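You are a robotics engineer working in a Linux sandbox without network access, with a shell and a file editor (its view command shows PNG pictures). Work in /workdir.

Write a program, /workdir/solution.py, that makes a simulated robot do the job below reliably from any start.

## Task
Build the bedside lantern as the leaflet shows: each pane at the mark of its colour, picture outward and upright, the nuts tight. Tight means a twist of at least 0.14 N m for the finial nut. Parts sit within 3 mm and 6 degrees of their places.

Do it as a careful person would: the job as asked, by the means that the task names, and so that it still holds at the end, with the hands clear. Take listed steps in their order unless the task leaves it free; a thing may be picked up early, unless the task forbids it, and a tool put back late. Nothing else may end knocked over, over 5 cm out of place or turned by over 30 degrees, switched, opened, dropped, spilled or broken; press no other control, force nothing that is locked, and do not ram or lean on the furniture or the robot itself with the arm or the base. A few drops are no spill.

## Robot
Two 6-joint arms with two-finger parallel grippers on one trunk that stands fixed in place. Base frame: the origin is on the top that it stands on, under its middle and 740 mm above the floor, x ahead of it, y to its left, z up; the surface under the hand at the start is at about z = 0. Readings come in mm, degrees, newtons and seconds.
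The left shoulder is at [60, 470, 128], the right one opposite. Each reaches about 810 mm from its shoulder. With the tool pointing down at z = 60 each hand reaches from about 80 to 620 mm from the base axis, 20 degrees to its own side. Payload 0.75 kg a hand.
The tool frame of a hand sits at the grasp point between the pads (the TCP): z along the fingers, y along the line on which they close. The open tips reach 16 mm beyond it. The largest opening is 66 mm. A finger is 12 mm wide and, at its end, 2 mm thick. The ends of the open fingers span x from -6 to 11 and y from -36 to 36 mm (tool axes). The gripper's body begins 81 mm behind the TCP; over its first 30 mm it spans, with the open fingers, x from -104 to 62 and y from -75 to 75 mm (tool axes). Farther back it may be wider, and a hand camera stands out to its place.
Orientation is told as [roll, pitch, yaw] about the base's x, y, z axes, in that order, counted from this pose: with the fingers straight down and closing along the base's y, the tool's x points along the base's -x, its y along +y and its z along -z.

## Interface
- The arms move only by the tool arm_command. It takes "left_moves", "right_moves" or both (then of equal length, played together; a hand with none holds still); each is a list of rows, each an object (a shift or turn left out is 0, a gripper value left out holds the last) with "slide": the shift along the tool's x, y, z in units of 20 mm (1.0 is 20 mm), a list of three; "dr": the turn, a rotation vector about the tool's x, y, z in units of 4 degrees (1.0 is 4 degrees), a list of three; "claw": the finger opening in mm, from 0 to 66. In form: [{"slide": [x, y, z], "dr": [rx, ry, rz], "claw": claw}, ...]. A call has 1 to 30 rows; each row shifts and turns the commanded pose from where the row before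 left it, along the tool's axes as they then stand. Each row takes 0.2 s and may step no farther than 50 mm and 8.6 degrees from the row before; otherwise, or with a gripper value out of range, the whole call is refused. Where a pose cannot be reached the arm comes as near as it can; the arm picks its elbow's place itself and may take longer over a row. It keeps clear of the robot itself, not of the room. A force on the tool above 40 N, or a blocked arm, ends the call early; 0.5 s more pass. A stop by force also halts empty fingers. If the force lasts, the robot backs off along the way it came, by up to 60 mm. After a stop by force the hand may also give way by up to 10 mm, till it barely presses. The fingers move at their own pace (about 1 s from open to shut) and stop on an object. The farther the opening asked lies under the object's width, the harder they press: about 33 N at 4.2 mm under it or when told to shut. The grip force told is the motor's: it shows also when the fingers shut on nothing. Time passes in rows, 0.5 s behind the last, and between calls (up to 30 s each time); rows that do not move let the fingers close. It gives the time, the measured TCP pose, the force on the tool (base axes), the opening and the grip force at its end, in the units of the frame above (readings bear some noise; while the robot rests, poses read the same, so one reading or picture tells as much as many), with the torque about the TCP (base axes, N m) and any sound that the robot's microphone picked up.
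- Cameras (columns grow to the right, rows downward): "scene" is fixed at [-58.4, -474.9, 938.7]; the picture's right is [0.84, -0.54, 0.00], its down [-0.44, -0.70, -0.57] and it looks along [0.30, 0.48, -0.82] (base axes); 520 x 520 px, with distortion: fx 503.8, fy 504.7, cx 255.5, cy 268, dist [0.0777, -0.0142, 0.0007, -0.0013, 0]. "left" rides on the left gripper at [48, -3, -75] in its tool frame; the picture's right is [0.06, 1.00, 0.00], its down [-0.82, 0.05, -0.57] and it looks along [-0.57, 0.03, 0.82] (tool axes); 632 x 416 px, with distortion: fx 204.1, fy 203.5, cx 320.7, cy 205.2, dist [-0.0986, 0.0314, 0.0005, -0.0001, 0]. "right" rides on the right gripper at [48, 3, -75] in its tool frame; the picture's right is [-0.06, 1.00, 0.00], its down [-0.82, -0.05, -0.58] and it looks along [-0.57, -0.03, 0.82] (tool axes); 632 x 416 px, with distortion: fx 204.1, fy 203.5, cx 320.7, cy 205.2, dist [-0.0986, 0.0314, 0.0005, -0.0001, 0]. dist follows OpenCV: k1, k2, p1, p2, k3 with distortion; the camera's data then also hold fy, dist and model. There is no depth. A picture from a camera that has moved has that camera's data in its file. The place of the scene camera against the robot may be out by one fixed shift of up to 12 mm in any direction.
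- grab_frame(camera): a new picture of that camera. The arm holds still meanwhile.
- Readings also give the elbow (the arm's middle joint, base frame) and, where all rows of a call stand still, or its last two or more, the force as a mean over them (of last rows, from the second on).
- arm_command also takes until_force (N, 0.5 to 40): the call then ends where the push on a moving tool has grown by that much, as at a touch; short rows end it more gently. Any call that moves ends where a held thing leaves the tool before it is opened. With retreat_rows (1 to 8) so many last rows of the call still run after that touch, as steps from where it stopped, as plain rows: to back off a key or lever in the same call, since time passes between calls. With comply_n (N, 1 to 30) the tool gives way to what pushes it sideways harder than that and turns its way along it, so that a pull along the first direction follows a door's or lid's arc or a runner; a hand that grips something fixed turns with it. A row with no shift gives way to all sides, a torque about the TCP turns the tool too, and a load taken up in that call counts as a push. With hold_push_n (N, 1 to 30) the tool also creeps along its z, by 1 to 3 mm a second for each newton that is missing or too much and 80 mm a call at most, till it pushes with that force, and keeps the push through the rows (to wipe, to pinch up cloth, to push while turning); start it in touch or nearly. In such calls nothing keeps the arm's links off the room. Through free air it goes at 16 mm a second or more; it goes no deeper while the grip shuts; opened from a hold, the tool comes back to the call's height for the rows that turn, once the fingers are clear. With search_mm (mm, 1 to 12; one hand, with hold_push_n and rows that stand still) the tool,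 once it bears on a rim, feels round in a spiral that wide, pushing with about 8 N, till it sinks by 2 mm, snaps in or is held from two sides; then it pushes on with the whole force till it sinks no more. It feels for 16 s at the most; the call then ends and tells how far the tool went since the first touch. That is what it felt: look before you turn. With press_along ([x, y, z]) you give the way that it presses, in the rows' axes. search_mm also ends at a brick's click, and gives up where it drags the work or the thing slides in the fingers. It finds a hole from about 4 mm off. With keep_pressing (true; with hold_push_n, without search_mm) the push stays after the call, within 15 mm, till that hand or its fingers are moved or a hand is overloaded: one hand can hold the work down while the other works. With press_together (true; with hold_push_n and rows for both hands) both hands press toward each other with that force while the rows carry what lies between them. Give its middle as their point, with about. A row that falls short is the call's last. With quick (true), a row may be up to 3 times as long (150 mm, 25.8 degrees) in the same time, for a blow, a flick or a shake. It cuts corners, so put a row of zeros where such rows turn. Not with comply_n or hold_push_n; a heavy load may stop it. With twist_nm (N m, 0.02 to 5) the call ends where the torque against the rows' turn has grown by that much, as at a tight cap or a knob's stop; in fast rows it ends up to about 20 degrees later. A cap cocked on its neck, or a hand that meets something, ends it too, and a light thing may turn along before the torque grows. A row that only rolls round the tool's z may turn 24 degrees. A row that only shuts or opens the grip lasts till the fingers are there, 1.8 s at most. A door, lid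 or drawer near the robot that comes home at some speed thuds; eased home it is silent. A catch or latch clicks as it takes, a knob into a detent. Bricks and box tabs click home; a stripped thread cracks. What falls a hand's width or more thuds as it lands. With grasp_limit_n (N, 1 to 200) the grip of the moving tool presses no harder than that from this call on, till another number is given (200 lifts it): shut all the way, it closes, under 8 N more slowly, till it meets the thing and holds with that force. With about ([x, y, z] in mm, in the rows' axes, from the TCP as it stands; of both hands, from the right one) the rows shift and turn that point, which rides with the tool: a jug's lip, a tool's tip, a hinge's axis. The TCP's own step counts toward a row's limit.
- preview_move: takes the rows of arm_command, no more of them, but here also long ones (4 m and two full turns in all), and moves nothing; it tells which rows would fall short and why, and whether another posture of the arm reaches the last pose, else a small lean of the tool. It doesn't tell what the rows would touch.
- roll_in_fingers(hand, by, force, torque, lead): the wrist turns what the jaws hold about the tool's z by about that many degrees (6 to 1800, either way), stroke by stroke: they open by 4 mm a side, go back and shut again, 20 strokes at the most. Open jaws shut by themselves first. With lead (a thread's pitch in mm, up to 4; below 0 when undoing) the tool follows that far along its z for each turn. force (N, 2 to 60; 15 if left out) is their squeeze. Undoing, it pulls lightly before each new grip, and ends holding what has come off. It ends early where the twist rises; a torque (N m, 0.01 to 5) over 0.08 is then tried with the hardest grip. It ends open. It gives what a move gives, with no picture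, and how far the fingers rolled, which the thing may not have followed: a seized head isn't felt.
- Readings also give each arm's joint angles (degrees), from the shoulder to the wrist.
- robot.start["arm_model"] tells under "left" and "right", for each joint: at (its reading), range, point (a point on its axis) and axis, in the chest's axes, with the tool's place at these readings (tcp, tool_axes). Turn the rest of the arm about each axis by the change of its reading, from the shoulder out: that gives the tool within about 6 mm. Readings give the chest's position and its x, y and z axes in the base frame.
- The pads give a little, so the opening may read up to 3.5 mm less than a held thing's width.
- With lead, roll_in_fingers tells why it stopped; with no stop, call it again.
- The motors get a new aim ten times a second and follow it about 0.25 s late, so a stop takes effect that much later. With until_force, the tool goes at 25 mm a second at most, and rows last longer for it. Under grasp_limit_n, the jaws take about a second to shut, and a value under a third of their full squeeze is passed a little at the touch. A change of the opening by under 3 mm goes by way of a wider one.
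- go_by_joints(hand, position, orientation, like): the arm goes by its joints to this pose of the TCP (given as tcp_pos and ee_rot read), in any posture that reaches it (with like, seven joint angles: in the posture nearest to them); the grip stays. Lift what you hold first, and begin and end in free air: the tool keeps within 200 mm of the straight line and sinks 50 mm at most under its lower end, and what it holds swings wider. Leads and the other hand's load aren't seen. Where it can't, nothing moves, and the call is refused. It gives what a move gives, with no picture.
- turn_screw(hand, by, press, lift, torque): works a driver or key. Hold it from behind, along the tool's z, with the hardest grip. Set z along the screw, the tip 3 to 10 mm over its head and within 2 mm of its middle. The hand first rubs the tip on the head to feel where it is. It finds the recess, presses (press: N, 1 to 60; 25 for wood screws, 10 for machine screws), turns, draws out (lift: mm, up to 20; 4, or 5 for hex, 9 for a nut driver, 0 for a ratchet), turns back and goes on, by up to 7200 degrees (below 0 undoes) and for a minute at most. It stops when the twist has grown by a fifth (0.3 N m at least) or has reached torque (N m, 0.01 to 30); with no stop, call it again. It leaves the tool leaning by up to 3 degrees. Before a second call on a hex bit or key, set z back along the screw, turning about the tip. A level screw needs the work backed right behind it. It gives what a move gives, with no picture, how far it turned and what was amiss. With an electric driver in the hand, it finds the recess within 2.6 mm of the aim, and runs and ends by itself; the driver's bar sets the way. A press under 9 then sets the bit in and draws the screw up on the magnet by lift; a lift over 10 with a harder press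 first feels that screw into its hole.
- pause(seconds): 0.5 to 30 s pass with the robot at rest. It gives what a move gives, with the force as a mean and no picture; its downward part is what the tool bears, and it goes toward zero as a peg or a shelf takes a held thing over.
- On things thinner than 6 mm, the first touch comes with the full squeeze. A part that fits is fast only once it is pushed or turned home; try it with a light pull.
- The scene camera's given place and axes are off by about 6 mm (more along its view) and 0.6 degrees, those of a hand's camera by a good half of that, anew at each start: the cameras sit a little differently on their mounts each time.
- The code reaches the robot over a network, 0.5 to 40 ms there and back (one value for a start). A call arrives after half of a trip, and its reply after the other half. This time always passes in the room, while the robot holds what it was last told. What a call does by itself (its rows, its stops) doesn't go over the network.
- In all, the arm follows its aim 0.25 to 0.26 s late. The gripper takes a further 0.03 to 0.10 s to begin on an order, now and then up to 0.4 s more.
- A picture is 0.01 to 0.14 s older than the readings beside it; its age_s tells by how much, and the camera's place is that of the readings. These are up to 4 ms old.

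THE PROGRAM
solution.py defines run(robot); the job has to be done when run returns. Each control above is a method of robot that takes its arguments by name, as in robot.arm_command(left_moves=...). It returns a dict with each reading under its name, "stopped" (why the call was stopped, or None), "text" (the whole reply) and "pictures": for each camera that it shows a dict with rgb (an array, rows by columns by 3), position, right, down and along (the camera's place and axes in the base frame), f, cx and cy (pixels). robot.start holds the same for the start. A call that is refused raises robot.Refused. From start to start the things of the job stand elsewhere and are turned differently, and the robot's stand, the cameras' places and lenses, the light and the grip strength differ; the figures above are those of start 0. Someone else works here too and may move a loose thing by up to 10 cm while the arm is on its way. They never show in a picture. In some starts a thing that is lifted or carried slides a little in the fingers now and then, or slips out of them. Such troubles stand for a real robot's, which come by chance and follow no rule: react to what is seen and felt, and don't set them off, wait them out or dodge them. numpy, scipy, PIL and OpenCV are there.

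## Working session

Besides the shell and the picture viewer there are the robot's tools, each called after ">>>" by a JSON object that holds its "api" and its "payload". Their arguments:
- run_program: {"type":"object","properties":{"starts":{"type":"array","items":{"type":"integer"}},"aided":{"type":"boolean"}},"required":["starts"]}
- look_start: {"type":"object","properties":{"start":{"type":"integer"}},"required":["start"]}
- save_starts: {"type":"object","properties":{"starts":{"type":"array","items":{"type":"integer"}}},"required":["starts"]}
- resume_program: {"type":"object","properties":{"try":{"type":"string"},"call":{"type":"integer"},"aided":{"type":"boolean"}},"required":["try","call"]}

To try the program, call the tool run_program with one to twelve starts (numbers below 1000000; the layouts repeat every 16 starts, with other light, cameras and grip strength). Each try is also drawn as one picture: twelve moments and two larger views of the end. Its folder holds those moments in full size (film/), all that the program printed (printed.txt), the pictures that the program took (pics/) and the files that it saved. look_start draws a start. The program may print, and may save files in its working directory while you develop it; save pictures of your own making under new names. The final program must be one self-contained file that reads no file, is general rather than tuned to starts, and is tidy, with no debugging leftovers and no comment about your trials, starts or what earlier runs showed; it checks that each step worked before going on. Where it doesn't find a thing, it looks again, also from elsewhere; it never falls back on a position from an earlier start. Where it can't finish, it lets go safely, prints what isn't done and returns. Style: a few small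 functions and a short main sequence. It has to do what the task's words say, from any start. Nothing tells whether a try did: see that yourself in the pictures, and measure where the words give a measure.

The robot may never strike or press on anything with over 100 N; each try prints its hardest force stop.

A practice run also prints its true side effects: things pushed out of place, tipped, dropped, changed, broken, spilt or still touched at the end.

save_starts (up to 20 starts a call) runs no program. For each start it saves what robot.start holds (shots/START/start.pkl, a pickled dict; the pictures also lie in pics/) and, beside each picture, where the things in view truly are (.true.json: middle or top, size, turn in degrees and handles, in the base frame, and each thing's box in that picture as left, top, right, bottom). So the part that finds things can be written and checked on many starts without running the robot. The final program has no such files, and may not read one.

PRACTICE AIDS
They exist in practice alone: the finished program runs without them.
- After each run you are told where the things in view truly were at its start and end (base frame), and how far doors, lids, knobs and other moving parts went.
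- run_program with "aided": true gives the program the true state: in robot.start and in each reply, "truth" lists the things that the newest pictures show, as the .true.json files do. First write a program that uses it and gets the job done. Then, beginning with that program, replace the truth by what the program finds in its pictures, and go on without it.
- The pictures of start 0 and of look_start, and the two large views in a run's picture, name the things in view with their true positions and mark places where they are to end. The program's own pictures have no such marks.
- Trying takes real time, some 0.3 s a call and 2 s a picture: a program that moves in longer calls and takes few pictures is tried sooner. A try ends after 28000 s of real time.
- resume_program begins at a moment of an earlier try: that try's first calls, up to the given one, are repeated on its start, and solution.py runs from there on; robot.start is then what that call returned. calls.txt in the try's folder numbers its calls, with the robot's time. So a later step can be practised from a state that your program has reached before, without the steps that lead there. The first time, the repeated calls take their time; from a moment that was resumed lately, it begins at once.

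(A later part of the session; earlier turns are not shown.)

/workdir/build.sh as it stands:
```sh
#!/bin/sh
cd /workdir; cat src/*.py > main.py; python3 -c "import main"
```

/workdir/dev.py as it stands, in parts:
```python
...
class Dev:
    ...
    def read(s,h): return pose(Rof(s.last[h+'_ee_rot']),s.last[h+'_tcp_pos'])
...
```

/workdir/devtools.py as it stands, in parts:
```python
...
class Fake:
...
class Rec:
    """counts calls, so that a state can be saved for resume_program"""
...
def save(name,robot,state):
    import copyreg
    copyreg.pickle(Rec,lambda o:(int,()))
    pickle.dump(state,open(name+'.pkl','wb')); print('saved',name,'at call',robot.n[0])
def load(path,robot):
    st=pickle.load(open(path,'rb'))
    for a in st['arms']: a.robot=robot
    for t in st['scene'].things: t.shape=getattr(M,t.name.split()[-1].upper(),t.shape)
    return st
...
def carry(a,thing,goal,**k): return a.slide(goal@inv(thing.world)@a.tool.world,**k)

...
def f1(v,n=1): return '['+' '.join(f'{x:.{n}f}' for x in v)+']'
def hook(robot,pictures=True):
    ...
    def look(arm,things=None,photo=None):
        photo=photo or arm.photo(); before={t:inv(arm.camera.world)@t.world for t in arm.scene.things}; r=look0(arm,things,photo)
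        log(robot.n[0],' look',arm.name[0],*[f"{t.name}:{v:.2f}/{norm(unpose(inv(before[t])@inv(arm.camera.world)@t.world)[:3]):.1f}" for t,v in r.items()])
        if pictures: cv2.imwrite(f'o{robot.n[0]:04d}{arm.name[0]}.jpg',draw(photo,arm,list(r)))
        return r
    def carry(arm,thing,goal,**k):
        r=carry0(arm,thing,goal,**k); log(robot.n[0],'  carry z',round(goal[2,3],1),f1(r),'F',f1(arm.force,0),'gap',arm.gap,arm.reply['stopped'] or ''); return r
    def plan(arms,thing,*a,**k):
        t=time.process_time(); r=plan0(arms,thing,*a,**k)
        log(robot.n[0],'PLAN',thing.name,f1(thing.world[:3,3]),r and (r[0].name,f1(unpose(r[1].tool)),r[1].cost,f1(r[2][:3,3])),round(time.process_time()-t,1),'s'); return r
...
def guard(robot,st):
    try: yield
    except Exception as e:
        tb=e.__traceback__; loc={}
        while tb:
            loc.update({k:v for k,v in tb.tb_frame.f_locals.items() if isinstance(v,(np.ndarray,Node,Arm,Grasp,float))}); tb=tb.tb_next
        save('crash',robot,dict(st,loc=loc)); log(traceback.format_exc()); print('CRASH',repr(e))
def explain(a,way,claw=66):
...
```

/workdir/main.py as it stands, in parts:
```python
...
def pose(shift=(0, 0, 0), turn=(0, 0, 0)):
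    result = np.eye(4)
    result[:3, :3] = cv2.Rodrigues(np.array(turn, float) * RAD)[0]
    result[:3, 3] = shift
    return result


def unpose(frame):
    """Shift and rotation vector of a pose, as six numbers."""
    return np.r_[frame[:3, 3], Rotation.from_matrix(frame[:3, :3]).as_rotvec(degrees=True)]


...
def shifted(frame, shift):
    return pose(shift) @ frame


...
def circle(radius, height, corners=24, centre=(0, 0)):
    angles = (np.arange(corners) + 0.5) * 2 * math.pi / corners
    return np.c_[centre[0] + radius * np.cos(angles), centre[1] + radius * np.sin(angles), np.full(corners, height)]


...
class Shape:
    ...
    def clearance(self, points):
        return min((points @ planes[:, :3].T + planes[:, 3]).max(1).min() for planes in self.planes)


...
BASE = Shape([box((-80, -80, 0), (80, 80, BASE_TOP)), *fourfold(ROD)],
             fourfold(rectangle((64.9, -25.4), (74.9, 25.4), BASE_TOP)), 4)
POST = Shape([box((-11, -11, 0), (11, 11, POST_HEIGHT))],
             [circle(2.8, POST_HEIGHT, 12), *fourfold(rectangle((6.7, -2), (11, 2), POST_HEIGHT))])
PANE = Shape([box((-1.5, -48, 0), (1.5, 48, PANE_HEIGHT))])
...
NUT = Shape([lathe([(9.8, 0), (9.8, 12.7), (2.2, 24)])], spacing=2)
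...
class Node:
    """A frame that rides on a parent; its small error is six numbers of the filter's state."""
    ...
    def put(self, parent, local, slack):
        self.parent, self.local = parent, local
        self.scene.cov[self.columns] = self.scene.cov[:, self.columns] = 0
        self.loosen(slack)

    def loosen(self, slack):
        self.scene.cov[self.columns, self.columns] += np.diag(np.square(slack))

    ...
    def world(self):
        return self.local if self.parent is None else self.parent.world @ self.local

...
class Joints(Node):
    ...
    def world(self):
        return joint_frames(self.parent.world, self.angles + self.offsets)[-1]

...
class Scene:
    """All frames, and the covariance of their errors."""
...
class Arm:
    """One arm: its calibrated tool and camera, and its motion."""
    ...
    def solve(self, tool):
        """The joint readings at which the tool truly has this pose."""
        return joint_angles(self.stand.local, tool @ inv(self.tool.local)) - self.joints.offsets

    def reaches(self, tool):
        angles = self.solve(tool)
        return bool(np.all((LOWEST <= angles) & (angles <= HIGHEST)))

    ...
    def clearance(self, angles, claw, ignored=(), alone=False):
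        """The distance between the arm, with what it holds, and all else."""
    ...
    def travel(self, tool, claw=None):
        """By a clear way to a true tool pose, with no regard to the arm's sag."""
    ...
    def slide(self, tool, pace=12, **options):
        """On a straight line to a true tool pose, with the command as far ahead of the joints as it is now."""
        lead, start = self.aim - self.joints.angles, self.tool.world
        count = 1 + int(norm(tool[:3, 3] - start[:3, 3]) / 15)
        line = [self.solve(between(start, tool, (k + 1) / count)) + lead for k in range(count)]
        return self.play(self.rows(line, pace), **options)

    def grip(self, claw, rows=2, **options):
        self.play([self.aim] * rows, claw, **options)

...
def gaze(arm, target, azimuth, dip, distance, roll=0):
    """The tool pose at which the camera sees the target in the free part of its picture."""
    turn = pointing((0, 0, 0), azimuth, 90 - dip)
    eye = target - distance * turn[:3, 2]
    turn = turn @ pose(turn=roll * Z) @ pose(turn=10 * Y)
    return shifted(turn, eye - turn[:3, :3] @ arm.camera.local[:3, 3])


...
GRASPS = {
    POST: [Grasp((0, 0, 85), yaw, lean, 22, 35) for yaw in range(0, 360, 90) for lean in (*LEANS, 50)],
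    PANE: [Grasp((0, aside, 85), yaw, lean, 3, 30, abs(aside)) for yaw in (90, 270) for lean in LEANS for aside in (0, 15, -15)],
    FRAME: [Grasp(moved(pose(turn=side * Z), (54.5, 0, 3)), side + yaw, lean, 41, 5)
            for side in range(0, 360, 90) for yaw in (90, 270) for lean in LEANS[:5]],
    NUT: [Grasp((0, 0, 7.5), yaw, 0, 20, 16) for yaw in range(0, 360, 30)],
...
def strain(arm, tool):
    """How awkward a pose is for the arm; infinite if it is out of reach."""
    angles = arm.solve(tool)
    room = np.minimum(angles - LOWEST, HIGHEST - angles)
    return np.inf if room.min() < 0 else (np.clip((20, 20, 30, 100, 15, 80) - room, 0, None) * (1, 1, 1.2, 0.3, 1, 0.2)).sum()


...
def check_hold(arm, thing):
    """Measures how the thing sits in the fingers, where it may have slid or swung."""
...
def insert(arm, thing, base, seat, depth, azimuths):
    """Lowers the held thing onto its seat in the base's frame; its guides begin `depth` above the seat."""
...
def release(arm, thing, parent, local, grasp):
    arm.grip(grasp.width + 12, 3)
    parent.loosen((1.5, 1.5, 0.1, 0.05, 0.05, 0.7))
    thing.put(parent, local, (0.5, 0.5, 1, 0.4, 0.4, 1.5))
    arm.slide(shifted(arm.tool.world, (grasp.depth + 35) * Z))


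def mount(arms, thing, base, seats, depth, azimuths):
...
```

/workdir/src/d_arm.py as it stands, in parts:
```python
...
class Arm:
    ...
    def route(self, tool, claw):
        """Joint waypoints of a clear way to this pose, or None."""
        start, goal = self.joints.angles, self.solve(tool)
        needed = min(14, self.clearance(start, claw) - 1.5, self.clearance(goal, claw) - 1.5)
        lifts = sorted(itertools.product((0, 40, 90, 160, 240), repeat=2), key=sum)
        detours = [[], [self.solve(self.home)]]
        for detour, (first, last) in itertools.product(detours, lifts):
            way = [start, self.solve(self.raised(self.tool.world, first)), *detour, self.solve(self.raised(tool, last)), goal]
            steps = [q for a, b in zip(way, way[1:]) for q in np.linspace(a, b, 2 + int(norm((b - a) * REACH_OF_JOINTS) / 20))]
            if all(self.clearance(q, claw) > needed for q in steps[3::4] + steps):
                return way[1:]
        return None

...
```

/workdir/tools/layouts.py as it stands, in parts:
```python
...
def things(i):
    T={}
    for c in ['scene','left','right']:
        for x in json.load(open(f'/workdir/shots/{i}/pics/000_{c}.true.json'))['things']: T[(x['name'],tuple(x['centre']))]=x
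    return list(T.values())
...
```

>>> {"api": "resume_program", "payload": {"try": "020_start2", "call": 250, "aided": true}}

```text
start 2: the program ran to its end; ended at 247 s after 2 calls; force stops 0; side effects: none; picture: runs/021_start2/film.png
truly, at the start (base frame, mm): lantern base middle [261.0, 15.0, 86.0], turned -180.0 degrees; battery candle middle [130.0, -212.0, 19.0], turned -87.0 degrees; corner post middle [225.0, 190.0, 69.0], turned -90.0 degrees; corner post middle [225.0, 256.0, 69.0], turned -90.0 degrees; corner post middle [225.0, 322.0, 69.0], turned -90.0 degrees; corner post middle [225.0, 388.0, 69.0], turned -90.0 degrees; lantern pane middle [443.0, 355.0, 67.0], turned -90.0 degrees; lantern pane middle [325.0, 220.0, 67.0], turned -90.0 degrees; lantern pane middle [323.0, 355.0, 67.0], turned -90.0 degrees; lantern pane middle [443.0, 220.0, 67.0], turned -90.0 degrees; top frame middle [410.0, -155.0, 25.0], turned -90.0 degrees; lantern roof middle [399.0, -357.0, 28.0], turned -93.0 degrees; finial nut middle [229.0, -255.0, 21.0], turned -77.0 degrees; finial nut middle [297.0, -249.0, 21.0], turned -168.0 degrees; finial nut middle [411.0, -285.0, 21.0], turned 90.0 degrees; finial nut middle [469.0, -285.0, 21.0], turned 90.0 degrees
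truly, at the end (base frame, mm): lantern base middle [261.0, 14.0, 86.0], turned -180.0 degrees; battery candle middle [130.0, -212.0, 19.0], turned -87.0 degrees; corner post middle [206.0, 70.0, 87.0], turned -89.0 degrees; corner post middle [316.0, -41.0, 87.0], turned -178.0 degrees; corner post middle [207.0, -41.0, 87.0], turned -90.0 degrees; corner post middle [316.0, 70.0, 87.0], turned -89.0 degrees; lantern pane middle [442.0, 355.0, 67.0], turned -90.0 degrees; lantern pane middle [207.0, 13.0, 89.0], turned -90.0 degrees; lantern pane middle [323.0, 355.0, 67.0], turned -90.0 degrees; lantern pane middle [443.0, 220.0, 67.0], turned -90.0 degrees; top frame middle [410.0, -155.0, 25.0], turned -90.0 degrees; lantern roof middle [399.0, -357.0, 28.0], turned -93.0 degrees; finial nut middle [229.0, -255.0, 21.0], turned -77.0 degrees; finial nut middle [297.0, -249.0, 21.0], turned -168.0 degrees; finial nut middle [411.0, -285.0, 21.0], turned 90.0 degrees; finial nut middle [469.0, -285.0, 21.0], turned 90.0 degrees
saved crash at call 252
CRASH Failure('no arm can bring the pane to its place')
```

```bash
cd /workdir && cat runs/021_start2/log.txt | head -3; cat > /tmp/dbg.py <<'E'
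import sys; sys.path.insert(0,'/workdir')
from devtools import *
st=load('/workdir/runs/021_start2/crash.pkl',None); L,R=st['arms']; W=st['W']; sc=st['scene']; base=W['base'][0]
pane=st['loc']['thing']; goal=base.world@pose((55,0,22)); print(pane.world,goal)
for g in GRASPS[PANE][::3]:
    print(f1(unpose(g.tool),0),[f1(L.solve(T),0)+('' if L.reaches(T) else 'X') for T in (pane.world@g.tool,goal@g.tool,shifted(goal@g.tool,151*Z))])
E
python3 /tmp/dbg.py
```

```text
251  look r base:0.81/2.3 post:0.86/2.2 pane:0.53/2.3 post:0.90/2.2 post:0.85/2.4 post:0.82/2.4 pane:0.40/0.1 pane:0.65/0.2 pane:0.47/0.1
252  look l base:0.60/1.1 pane:0.71/0.7 post:0.36/0.9 post:0.41/1.0 post:0.91/1.0 post:0.62/1.1 nut:0.86/0.3
252 PLAN pane [324.9 354.9 9.1] None 0.0 s
[[ -1.     0.    -0.03 324.91]
 [ -0.    -1.    -0.   354.94]
 [ -0.03  -0.     1.     9.1 ]
 [  0.     0.     0.     1.  ]] [[  0.     1.     0.01 263.2 ]
 [ -1.     0.     0.   -41.18]
 [  0.    -0.01   1.    30.88]
 [  0.     0.     0.     1.  ]]
[0 3 96 -127 127 0] ['[-25 2 114 1 63 63]', '[-68 56 30 -0 95 -69]', '[-68 58 0 -0 122 -69]X']
[0 1 96 -122 122 11] ['[-18 -0 117 -10 59 76]', '[-71 51 38 9 88 -72]', '[-71 57 0 10 119 -67]X']
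[0 5 95 122 -122 11] ['[-31 6 111 11 68 53]', '[-64 62 18 -10 104 -67]', '[-64 59 0 -11 125 -72]X']
[-0 -1 96 -116 116 21] ['[-10 -1 119 -22 58 90]', '[-75 48 45 19 82 -78]', '[-75 57 0 21 115 -66]X']
[0 7 94 116 -116 21] ['[-37 10 108 18 74 45]', '[-61 72 0 -20 116 -70]X', '[-61 60 0 -23 127 -75]X']
[-0 -3 96 -110 110 30] ['[-3 -0 122 -34 60 104]', '[-79 47 50 30 78 -84]', '[-79 58 0 32 112 -65]X']
[0 8 93 110 -110 30] ['[-41 15 105 24 81 39]', '[-59 74 0 -30 119 -71]X', '[-59 62 0 -34 129 -79]X']
[-0 -5 95 -104 104 38] ['[4 3 124 -45 64 118]', '[-82 46 55 41 76 -92]', '[-82 50 18 40 101 -71]']
[0 9 91 104 -104 38] ['[-45 21 102 29 87 35]', '[-56 77 0 -39 121 -73]X', '[-56 64 0 -45 131 -83]X']
[-0 -3 96 127 127 -0] ['[-23 2 114 1 62 -114]', '[-69 54 32 0 93 110]', '[-69 57 0 0 122 111]X']
[-0 -1 96 122 122 -11] ['[-30 5 111 10 67 -125]', '[-65 60 22 -9 102 112]', '[-65 58 0 -11 125 108]X']
[-0 -5 95 -122 -122 -11] ['[-16 -0 117 -11 59 -102]', '[-72 50 40 10 86 107]', '[-72 57 0 11 119 113]X']
[0 1 96 116 116 -21] ['[-35 9 108 18 74 -133]', '[-62 72 0 -19 116 110]X', '[-62 60 0 -22 127 105]X']
[-0 -7 94 -116 -116 -21] ['[-9 -1 120 -23 58 -87]', '[-76 48 47 20 81 101]', '[-76 57 0 22 115 114]X']
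[0 3 96 110 110 -30] ['[-40 14 105 24 80 -140]', '[-59 74 0 -29 119 109]X', '[-59 61 0 -34 129 101]X']
[-0 -8 93 -110 -110 -30] ['[-1 1 122 -35 60 -73]', '[-80 46 52 31 77 94]', '[-80 58 0 32 112 114]X']
[0 5 95 104 104 -38] ['[-44 20 103 29 87 -144]', '[-57 76 0 -39 121 107]X', '[-57 64 0 -45 130 96]X']
[-0 -9 91 -104 -104 -38] ['[5 4 124 -46 64 -60]', '[-83 46 56 41 75 86]', '[-83 49 23 41 99 107]']
```

```bash
cd /workdir && cat tools/layouts.py | head -30; cat > tools/topdown.py <<'E'
import sys; sys.path[:0]=['/workdir','/workdir/tools']
import io,contextlib
with contextlib.redirect_stdout(io.StringIO()): from layouts import things
import numpy as np,cv2
s=.42
def P(x,y): return (int((430-y)*s),int((640-x)*s))
def rect(im,c,w,h,yaw,col,th=1):
    a=np.radians(yaw);R=np.array([[np.cos(a),-np.sin(a)],[np.sin(a),np.cos(a)]])
    cv2.polylines(im,[np.int32([P(*(np.array(c[:2])+R@[i*w/2,j*h/2])) for i,j in((1,1),(1,-1),(-1,-1),(-1,1))])],True,col,th,cv2.LINE_AA)
ims=[]
for i in range(16):
    im=np.full((int(680*s),int(900*s),3),255,np.uint8)
    for t in things(i):
        n,c,y=t['name'],t['centre'],t['yaw']
        if n=='top frame': rect(im,c,150,150,y,(0,60,120)); rect(im,(c[0]-65,c[1]+205),340,780,0,(150,150,150))
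        if n=='lantern base': rect(im,c,160,160,y,(0,0,200),2); cv2.putText(im,f"{i}: {c[0]:.0f},{c[1]:.0f} y{y%90:.0f}",(5,14),0,.5,(0,0,0))
        if n=='corner post': rect(im,c,22,22,y,(0,60,120))
        if n=='lantern pane': rect(im,c,96,3,y,(200,100,0))
        if n=='lantern roof': rect(im,c,80,80,y,(160,0,160))
        if n=='finial nut': cv2.circle(im,P(*c[:2]),4,(0,160,200),-1 if t['tilt']<5 else 1)
        if n=='battery candle': cv2.circle(im,P(*c[:2]),8,(0,160,0),-1 if t['tilt']<5 else 1)
    cv2.circle(im,P(0,0),int(52*s),(0,0,0),1)
    for sd in (1,-1): cv2.circle(im,P(60,470*sd),int(530*s),(220,220,220),1)
    ims.append(cv2.copyMakeBorder(im,1,1,1,1,0))
cv2.imwrite('/tmp/top.png',np.vstack([np.hstack(ims[i:i+4]) for i in range(0,16,4)]))
E
python3 tools/topdown.py
```

```text
import json,numpy as np
def things(i):
    T={}
    for c in ['scene','left','right']:
        for x in json.load(open(f'/workdir/shots/{i}/pics/000_{c}.true.json'))['things']: T[(x['name'],tuple(x['centre']))]=x
    return list(T.values())
if __name__=='__main__':
  for i in range(16):
    T=things(i); f=lambda n:[x for x in T if n in x['name']]
    s=lambda x:f"({x['centre'][0]:.0f},{x['centre'][1]:.0f},{x['foot_top_z'][0]:.0f}|{x.get('yaw')},{x.get('tilt')})"
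    print(i,'frame',*map(s,f('frame')),'base',*map(s,f('base')),'candle',*map(s,f('candle')),'roof',*map(s,f('roof')),'nuts',*map(s,f('nut')))
  print(json.dumps(things(0)[0])); print(json.load(open('/workdir/shots/0/pics/000_scene.true.json')).keys())
```

View /tmp/top.png

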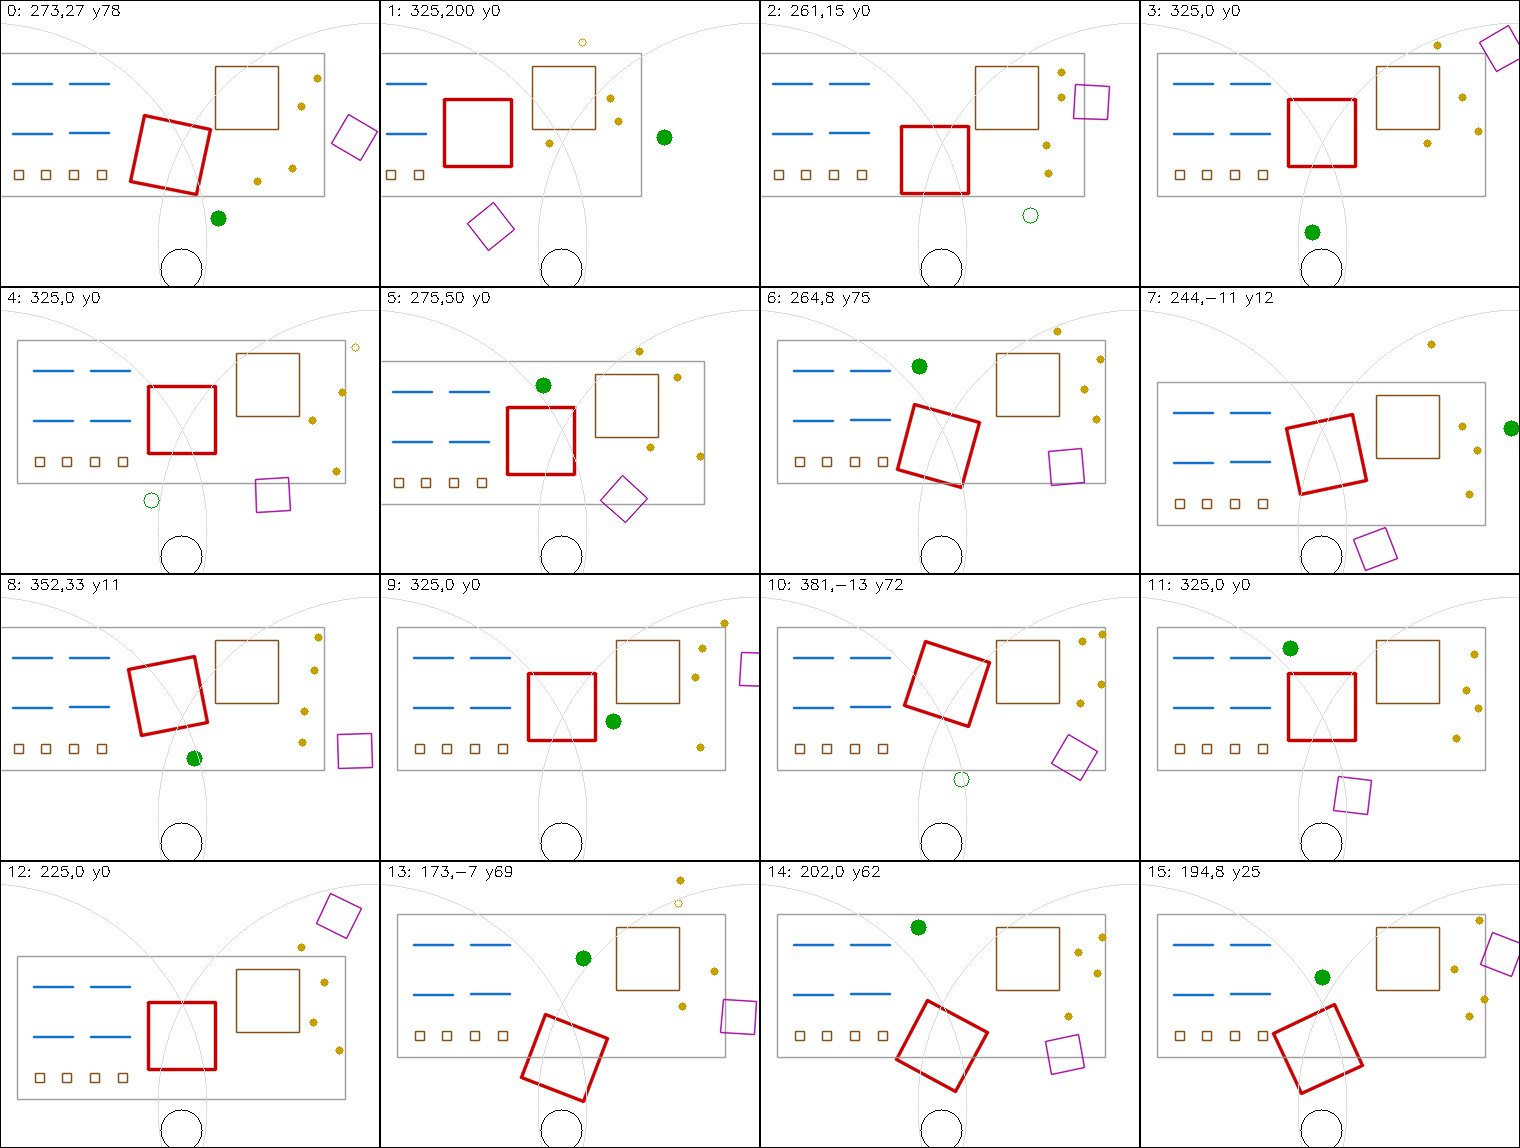

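```bash
cd /workdir && export OMP_NUM_THREADS=1 && cat > /tmp/feas.py <<'E'
import sys; sys.path.insert(0,'/workdir')
from devtools import *
rb=Fake(0); sc=Scene(); L,R=[Arm(rb,sc,h) for h in('left','right')]; L.other,R.other=R,L
base=Node(sc,None,pose(),np.ones(6),BASE,'base')
posts=[Node(sc,base,pose(turn=90*k*Z)@pose((55,55,18)),np.ones(6),POST,'post') for k in range(4)]
def ease(arm,goal,grasps,lift,ign):
    o=sorted((g.cost+strain(arm,goal@g.tool)+strain(arm,shifted(goal@g.tool,lift*Z)),i) for i,g in enumerate(grasps))
    for c,i in o:
        if c==np.inf: break
        g=grasps[i]
        if arm.clearance(arm.solve(goal@g.tool),g.width+12,ign,True)>0.5: return c
    return 999
for yaw in (0,20,45,70):
  print('yaw',yaw,'  x:',*[f'{x:11d}' for x in (180,220,260,300,340)])
  for y in (120,85,60,35,10,-15):
    row=[]
    for x in (180,220,260,300,340):
        base.local=pose((x,y,9),yaw*Z)
        po=max(ease(L,p.world,GRASPS[POST],156,posts) for p in posts)
        pa=max(ease(L,base.world@pose(turn=90*k*Z)@pose((55,0,22)),GRASPS[PANE],136,[]) for k in range(4))
        nu=max(min(ease(a,base.world@pose(turn=90*k*Z)@pose((55,55,146)),GRASPS[NUT][::3],28,[]) for a in (L,R)) for k in range(4))
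        row.append(f'{po:3.0f}/{pa:3.0f}/{nu:3.0f}')
    print(f'y {y:4d}     ',*row)
E
time python3 /tmp/feas.py
```

```text
yaw 0   x:         180         220         260         300         340
y  120        5/  0/  0  10/  0/  0  17/  3/  0  22/ 13/ 10  30/ 21/ 44
y   85       13/  5/  0  20/ 13/  2  23/ 22/ 19  30/ 29/ 53  41/ 39/999
y   60       20/ 23/  6  24/ 30/ 23  30/ 36/ 54  37/ 45/999  54/ 69/999
y   35       26/ 43/  0  30/ 48/  7  35/ 63/ 30  49/ 79/999 999/999/999
y   10       30/999/  0  35/999/  0  47/999/  6 999/999/ 31 999/999/999
y  -15       39/999/  0  49/999/  0 999/999/  9 999/999/ 37 999/999/999
yaw 20   x:         180         220         260         300         340
y  120        0/  0/  0   8/  0/  0  10/  6/  0  20/ 21/  4  26/ 37/ 32
y   85       10/  6/  0  14/ 16/  0  20/ 32/  7  26/ 53/ 34  30/ 81/999
y   60       20/ 25/  0  20/ 41/  7  24/ 79/ 31  30/999/999  37/999/999
y   35       21/ 64/ 13  25/999/ 35  30/999/999  34/999/999  49/999/999
y   10       30/999/  1  30/999/ 13  33/999/ 39  46/999/999 999/999/999
y  -15       34/999/  3  37/999/  0  46/999/ 11  64/999/ 41 999/999/999
yaw 45   x:         180         220         260         300         340
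y  120        7/  0/  0  10/  0/  0  12/  5/  0  20/ 22/  3  20/ 56/ 21
y   85       17/  4/  0  20/ 13/  2  20/ 27/ 13  26/ 50/ 35  30/999/999
y   60       21/ 17/  0  25/ 28/  0  30/ 43/  5  30/ 84/ 31  35/999/999
y   35       30/ 30/ 16  30/ 42/  5  32/ 75/ 28  39/999/999  49/999/999
y   10       37/ 45/  9  40/ 74/ 30  46/999/999  55/999/999 999/999/999
y  -15       53/ 77/  6  58/999/ 24 999/999/ 59 999/999/999 999/999/999
yaw 70   x:         180         220         260         300         340
y  120       10/  0/  0  12/  0/  0  20/  1/  0  22/ 13/ 10  30/ 26/ 41
y   85       19/  2/  0  22/  7/  6  30/ 14/ 23  31/ 24/ 57  40/ 41/999
y   60       24/ 14/  0  30/ 18/  7  36/ 21/ 26  43/ 35/ 64  55/ 66/999
y   35       30/ 25/  0  37/ 27/  0  50/ 32/  4  63/ 50/ 23 999/ 91/ 86
y   10       40/ 40/  6  51/ 44/  1 999/ 51/ 15 999/ 75/ 49 999/999/999
y  -15       56/999/  3 999/ 75/ 18 999/ 90/ 47 999/999/999 999/999/999
real	0m9.757s
user	0m9.417s
sys	0m0.064s
```

```bash
cd /workdir && cat > solution.py <<'E'
import sys; sys.path.insert(0,'/workdir')
from devtools import *
def run(robot):
  robot=Rec(robot); robot.n[0]=250; st=load('/workdir/runs/020_start2/pane1.pkl',robot); L,R=st['arms']; W=st['W']; sc=st['scene']; base=W['base'][0]; hook(robot)
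  with guard(robot,st):
    base.loosen((1.5,1.5,.1,.05,.05,.7)); M.look(R); M.look(L)
    P=[p for p in W['pane'] if p.parent is None]
    seat=lambda ang:pose(turn=ang*Z)@pose((55,0,22))
    for where,ang in (((323,355),90),((443,220),90),((443,355),180)):
        pane=min(P,key=lambda t:norm(t.world[:2,3]-where)); pane.local=pane.local@pose(turn=180*Z)
        M.mount([L],pane,base,[seat(ang)],116,(135,120,45,60,90))
        if where==(323,355):
            arm,grasp,goal=M.plan([R],pane,[base.world@seat(0)],GRASPS[PANE],151)
            arm.travel(shifted(pane.world @ grasp.tool, (grasp.depth + 45) * Z), grasp.opening); M.look(arm)
            for height in (grasp.depth + 25, grasp.depth + 10, 8, 0):
                arm.slide(shifted(pane.world @ grasp.tool, height * Z))
                if height == grasp.depth + 10: M.look(arm)
            arm.grip(0,4); P0=pane.world; pane.put(arm.tool, inv(arm.tool.world) @ pane.world, (1, 1.5, 1, 1.5, 1.5, 2))
            for h in (6,14,25,45,70,95,120,145): M.carry(arm,pane,shifted(P0,h*Z))
            base.loosen((2,2,.1,.05,.05,1)); M.check_hold(arm,pane); M.look(arm)
            M.insert(arm,pane,base,seat(0),116,(-135,-120,-45,-60,-90)); M.release(arm,pane,base,seat(0),grasp); M.look(arm); M.look(L)
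    save('panes',robot,st)
    L.travel(L.home)
    f=W['frame'][0]
    for az in (60,110):
        R.travel(gaze(R,f.world[:3,3],az,30,230),66); M.look(R)
    M.mount([R],f,base,[pose((0,0,138),90*k*Z) for k in range(4)],16,(-45,-60,-90,-120))
    save('frame',robot,st)
E
```

```text
(no output)
```

>>> {"api": "resume_program", "payload": {"try": "020_start2", "call": 250, "aided": true}}

```text
start 2: the program ran to its end; ended at 290 s after 40 calls; force stops 1, the hardest at 40 N; side effects: none; picture: runs/022_start2/film.png
truly, at the start (base frame, mm): lantern base middle [261.0, 15.0, 86.0], turned -180.0 degrees; battery candle middle [130.0, -212.0, 19.0], turned -87.0 degrees; corner post middle [225.0, 190.0, 69.0], turned -90.0 degrees; corner post middle [225.0, 256.0, 69.0], turned -90.0 degrees; corner post middle [225.0, 322.0, 69.0], turned -90.0 degrees; corner post middle [225.0, 388.0, 69.0], turned -90.0 degrees; lantern pane middle [443.0, 355.0, 67.0], turned -90.0 degrees; lantern pane middle [325.0, 220.0, 67.0], turned -90.0 degrees; lantern pane middle [323.0, 355.0, 67.0], turned -90.0 degrees; lantern pane middle [443.0, 220.0, 67.0], turned -90.0 degrees; top frame middle [410.0, -155.0, 25.0], turned -90.0 degrees; lantern roof middle [399.0, -357.0, 28.0], turned -93.0 degrees; finial nut middle [229.0, -255.0, 21.0], turned -77.0 degrees; finial nut middle [297.0, -249.0, 21.0], turned -168.0 degrees; finial nut middle [411.0, -285.0, 21.0], turned 90.0 degrees; finial nut middle [469.0, -285.0, 21.0], turned 90.0 degrees
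truly, at the end (base frame, mm): lantern base middle [261.0, 14.0, 86.0], turned -180.0 degrees; battery candle middle [130.0, -212.0, 19.0], turned -87.0 degrees; corner post middle [206.0, 70.0, 87.0], turned -89.0 degrees; corner post middle [317.0, -41.0, 87.0], turned -180.0 degrees; corner post middle [207.0, -41.0, 87.0], turned -90.0 degrees; corner post middle [316.0, 70.0, 87.0], turned -88.0 degrees; lantern pane middle [442.0, 355.0, 66.0], turned -90.0 degrees; lantern pane middle [207.0, 13.0, 89.0], turned -90.0 degrees; lantern pane middle [316.0, 15.0, 89.0], turned 90.0 degrees; lantern pane middle [442.0, 220.0, 67.0], turned -90.0 degrees; top frame middle [410.0, -155.0, 25.0], turned -90.0 degrees; lantern roof middle [399.0, -357.0, 28.0], turned -93.0 degrees; finial nut middle [229.0, -255.0, 21.0], turned -77.0 degrees; finial nut middle [297.0, -249.0, 21.0], turned -168.0 degrees; finial nut middle [411.0, -285.0, 21.0], turned 90.0 degrees; finial nut middle [469.0, -285.0, 21.0], turned 90.0 degrees
saved crash at call 290
CRASH Failure('the right arm was stopped on its way')
```

```bash
cd /workdir/runs/022_start2 && grep -vE "carry|look" log.txt | cut -c1-150; tail -3 calls.txt;  cat > /tmp/dbg.py <<'E'
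import sys; sys.path.insert(0,'/workdir')
from devtools import *
st=load('/workdir/runs/022_start2/crash.pkl',None); L,R=st['arms']; W=st['W']; sc=st['scene']; base=W['base'][0]
print(R.reply['text'][:600]); print(R.tool.world,L.tool.world); explain(R,[R.joints.angles,R.solve(st['loc']['tool'])],21)
E
python3 /tmp/dbg.py
```

```text
252 PLAN pane [324.9 354.9 9.1] ('left', '[0.0 0.9 96.4 116.4 116.4 -20.5]', 20, '[317.9 14.0 30.5]') 0.0 s
262 CHECK_HOLD l t 261.0 gap 3.1 [321.1 355.9 142.5] [33.1 -0.1 90.5 -116.2 -116.1 20.7]
262 PICK l t 261.0 gap 3.1 [321.1 355.9 142.5] [33.1 -0.1 90.5 -116.2 -116.1 20.7]
264 CHECK_HOLD l t 267.7 gap 2.0 [321.2 16.4 283.4] [33.0 0.1 100.1 -117.1 -116.9 19.3]
265 WATCH r t 269.6 gap 66.1 [406.7 -135.4 270.0] True
285 INSERT l t 283.2 gap 2.0 [317.8 14.6 135.1] [32.2 0.2 99.6 -117.3 -117.3 19.1]
287 RELEASE l t 286.9 gap 14.8 [319.9 15.0 184.8] [0.0 55.0 22.0 -0.0 0.0 90.0]
289 PLAN pane [316.7 13.1 31.5] ('right', '[-0.0 -0.9 96.4 -116.4 116.4 20.5]', 20, '[261.0 -42.1 31.1]') 0.0 s
Traceback (most recent call last):
  File "/workdir/devtools.py", line 102, in guard
    try: yield
         ^^^^^
  File "solution.py", line 14, in run
  File "/workdir/main.py", line 527, in travel
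    raise Failure(f"the {self.name} arm was stopped on its way")
main.Failure: the right arm was stopped on its way

288 286.9 s grab_frame
289 287.0 s grab_frame
290 289.6 s arm_command
clock: 289.6
left_tcp_pos: [321.2, 17.2, 184.0]
left_ee_rot: [-0.6, -16.9, -88.8]
left_contact_force: [0.3, -1.3, 1.3]
left_moment: [0.22, 0.07, -0.05]
left_finger_gap: 14.8
left_grip_force: 0.1
left_joint angles: [56.4, 23.4, 0.0, 67.4, 9.8, 75.3, -33.8]
left_elbow: [156.0, 324.8, 380.1]
right_tcp_pos: [354.9, -49.2, 264.4]
right_ee_rot: [12.6, -34.9, 97.6]
right_contact_force: [6.1, 3.6, 2.7]
right_moment: [0.15, -0.09, -0.1]
right_finger_gap: 21.3
right_grip_force: 0.0
right_joint angles: [41.9, 24.2, 0.0, 56.8, 35.7, 89.6, -57.0]
right_elbow: [192.0, -352.2, 376.9]
right hand out of reach,
[[  0.12  -0.96  -0.26 357.19]
 [ -0.86  -0.24   0.46 -48.91]
 [ -0.5    0.17  -0.85 252.03]
 [  0.     0.     0.     1.  ]] [[ -0.01   1.    -0.01 319.05]
 [  0.96   0.    -0.3   14.51]
 [ -0.3   -0.02  -0.95 184.51]
 [  0.     0.     0.     1.  ]]
[357 -49 252] [42 35 46 36 90 -57] [(-12, 0, 'other'), (68, 0, 'base'), (69, 0, 'other')]
[350 -36 240] [45 36 46 32 87 -52] [(-18, 0, 'other'), (49, 0, 'other'), (55, 0, 'base')]
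[342 -24 229] [48 36 47 28 84 -48] [(-22, 0, 'other'), (37, 0, 'other'), (45, 0, 'base')]
[334 -12 219] [51 36 48 24 81 -43] [(-33, 0, 'other'), (32, 0, 'other'), (33, 1, 'other')]
[326 0 210] [54 36 49 19 78 -39] [(-32, 0, 'other'), (19, 0, 'other'), (21, 1, 'other')]
[316 12 203] [57 36 50 15 76 -35] [(-31, 0, 'other'), (7, 0, 'other'), (19, 1, 'other')]
```

View /workdir/runs/022_start2/film.png

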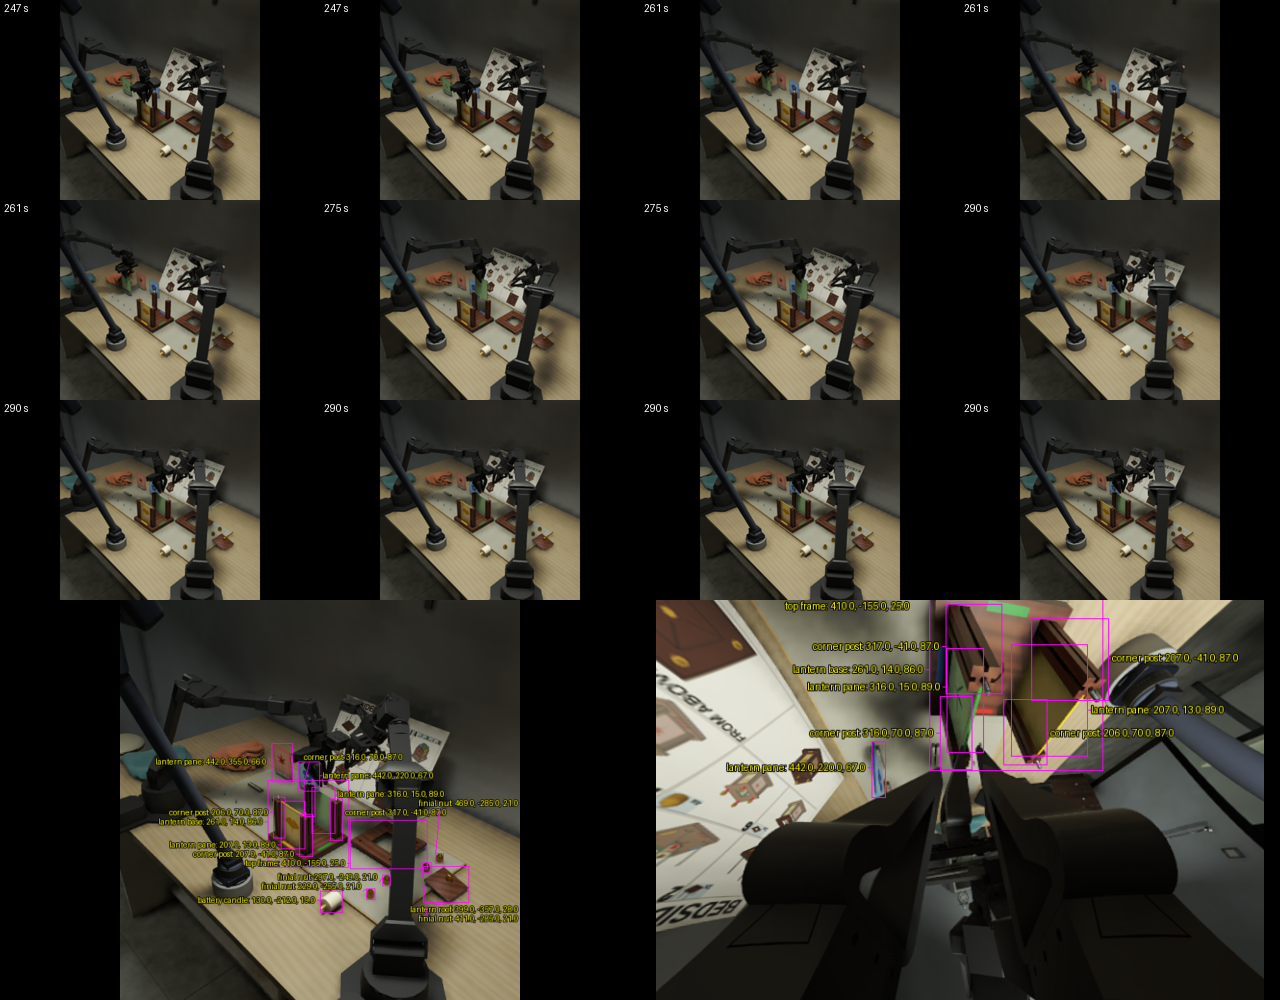

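```bash
cd /workdir && python3 - <<'E'
s=open('src/d_arm.py').read()
s=s.replace("needed = min(14, self.clearance(start, claw) - 1.5, self.clearance(goal, claw) - 1.5)","needed = min(14, self.clearance(start, claw) - 1.5, max(self.clearance(goal, claw) - 1.5, 2))")
s=s.replace('''        lifts = sorted(''','''        if self.clearance(goal, claw) < 3:
            return None
        lifts = sorted(''')
open('src/d_arm.py','w').write(s)
E
./build.sh
```

```text
(no output)
```

>>> {"api": "resume_program", "payload": {"try": "020_start2", "call": 250, "aided": true}}

```text
start 2: the program ran to its end; ended at 308 s after 87 calls; force stops 0; side effects: lantern bamboo is still touched; picture: runs/023_start2/film.png
truly, at the start (base frame, mm): lantern base middle [261.0, 15.0, 86.0], turned -180.0 degrees; battery candle middle [130.0, -212.0, 19.0], turned -87.0 degrees; corner post middle [225.0, 190.0, 69.0], turned -90.0 degrees; corner post middle [225.0, 256.0, 69.0], turned -90.0 degrees; corner post middle [225.0, 322.0, 69.0], turned -90.0 degrees; corner post middle [225.0, 388.0, 69.0], turned -90.0 degrees; lantern pane middle [443.0, 355.0, 67.0], turned -90.0 degrees; lantern pane middle [325.0, 220.0, 67.0], turned -90.0 degrees; lantern pane middle [323.0, 355.0, 67.0], turned -90.0 degrees; lantern pane middle [443.0, 220.0, 67.0], turned -90.0 degrees; top frame middle [410.0, -155.0, 25.0], turned -90.0 degrees; lantern roof middle [399.0, -357.0, 28.0], turned -93.0 degrees; finial nut middle [229.0, -255.0, 21.0], turned -77.0 degrees; finial nut middle [297.0, -249.0, 21.0], turned -168.0 degrees; finial nut middle [411.0, -285.0, 21.0], turned 90.0 degrees; finial nut middle [469.0, -285.0, 21.0], turned 90.0 degrees
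truly, at the end (base frame, mm): lantern base middle [261.0, 15.0, 86.0], turned -180.0 degrees; battery candle middle [130.0, -212.0, 19.0], turned -87.0 degrees; corner post middle [206.0, 70.0, 87.0], turned -89.0 degrees; corner post middle [317.0, -41.0, 87.0], turned 180.0 degrees; corner post middle [207.0, -41.0, 87.0], turned -90.0 degrees; corner post middle [316.0, 70.0, 87.0], turned -88.0 degrees; lantern pane middle [442.0, 355.0, 66.0], turned -90.0 degrees; lantern pane middle [207.0, 13.0, 89.0], turned -90.0 degrees; lantern pane middle [316.0, 19.0, 232.0], turned 90.0 degrees; lantern pane middle [442.0, 220.0, 67.0], turned -90.0 degrees; top frame middle [410.0, -155.0, 25.0], turned -90.0 degrees; lantern roof middle [399.0, -357.0, 28.0], turned -93.0 degrees; finial nut middle [229.0, -255.0, 21.0], turned -77.0 degrees; finial nut middle [297.0, -249.0, 21.0], turned -168.0 degrees; finial nut middle [469.0, -285.0, 21.0], turned 90.0 degrees; lantern project board middle [345.0, 50.0, 11.0], turned -90.0 degrees
saved crash at call 337
CRASH Failure('the pane does not go in')
```

```bash
cd /workdir/runs/023_start2 && sed -n '/RELEASE/,$p' log.txt | cut -c1-150 | grep -v "^ \+[F~^r]"; ls o03*
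```

```text
o0302l.jpg
o0303r.jpg
o0308l.jpg
o0309r.jpg
o0312l.jpg
o0313r.jpg
o0316l.jpg
o0317r.jpg
o0322l.jpg
o0323r.jpg
o0326l.jpg
o0327r.jpg
o0330l.jpg
o0331r.jpg
o0336l.jpg
o0337r.jpg
```

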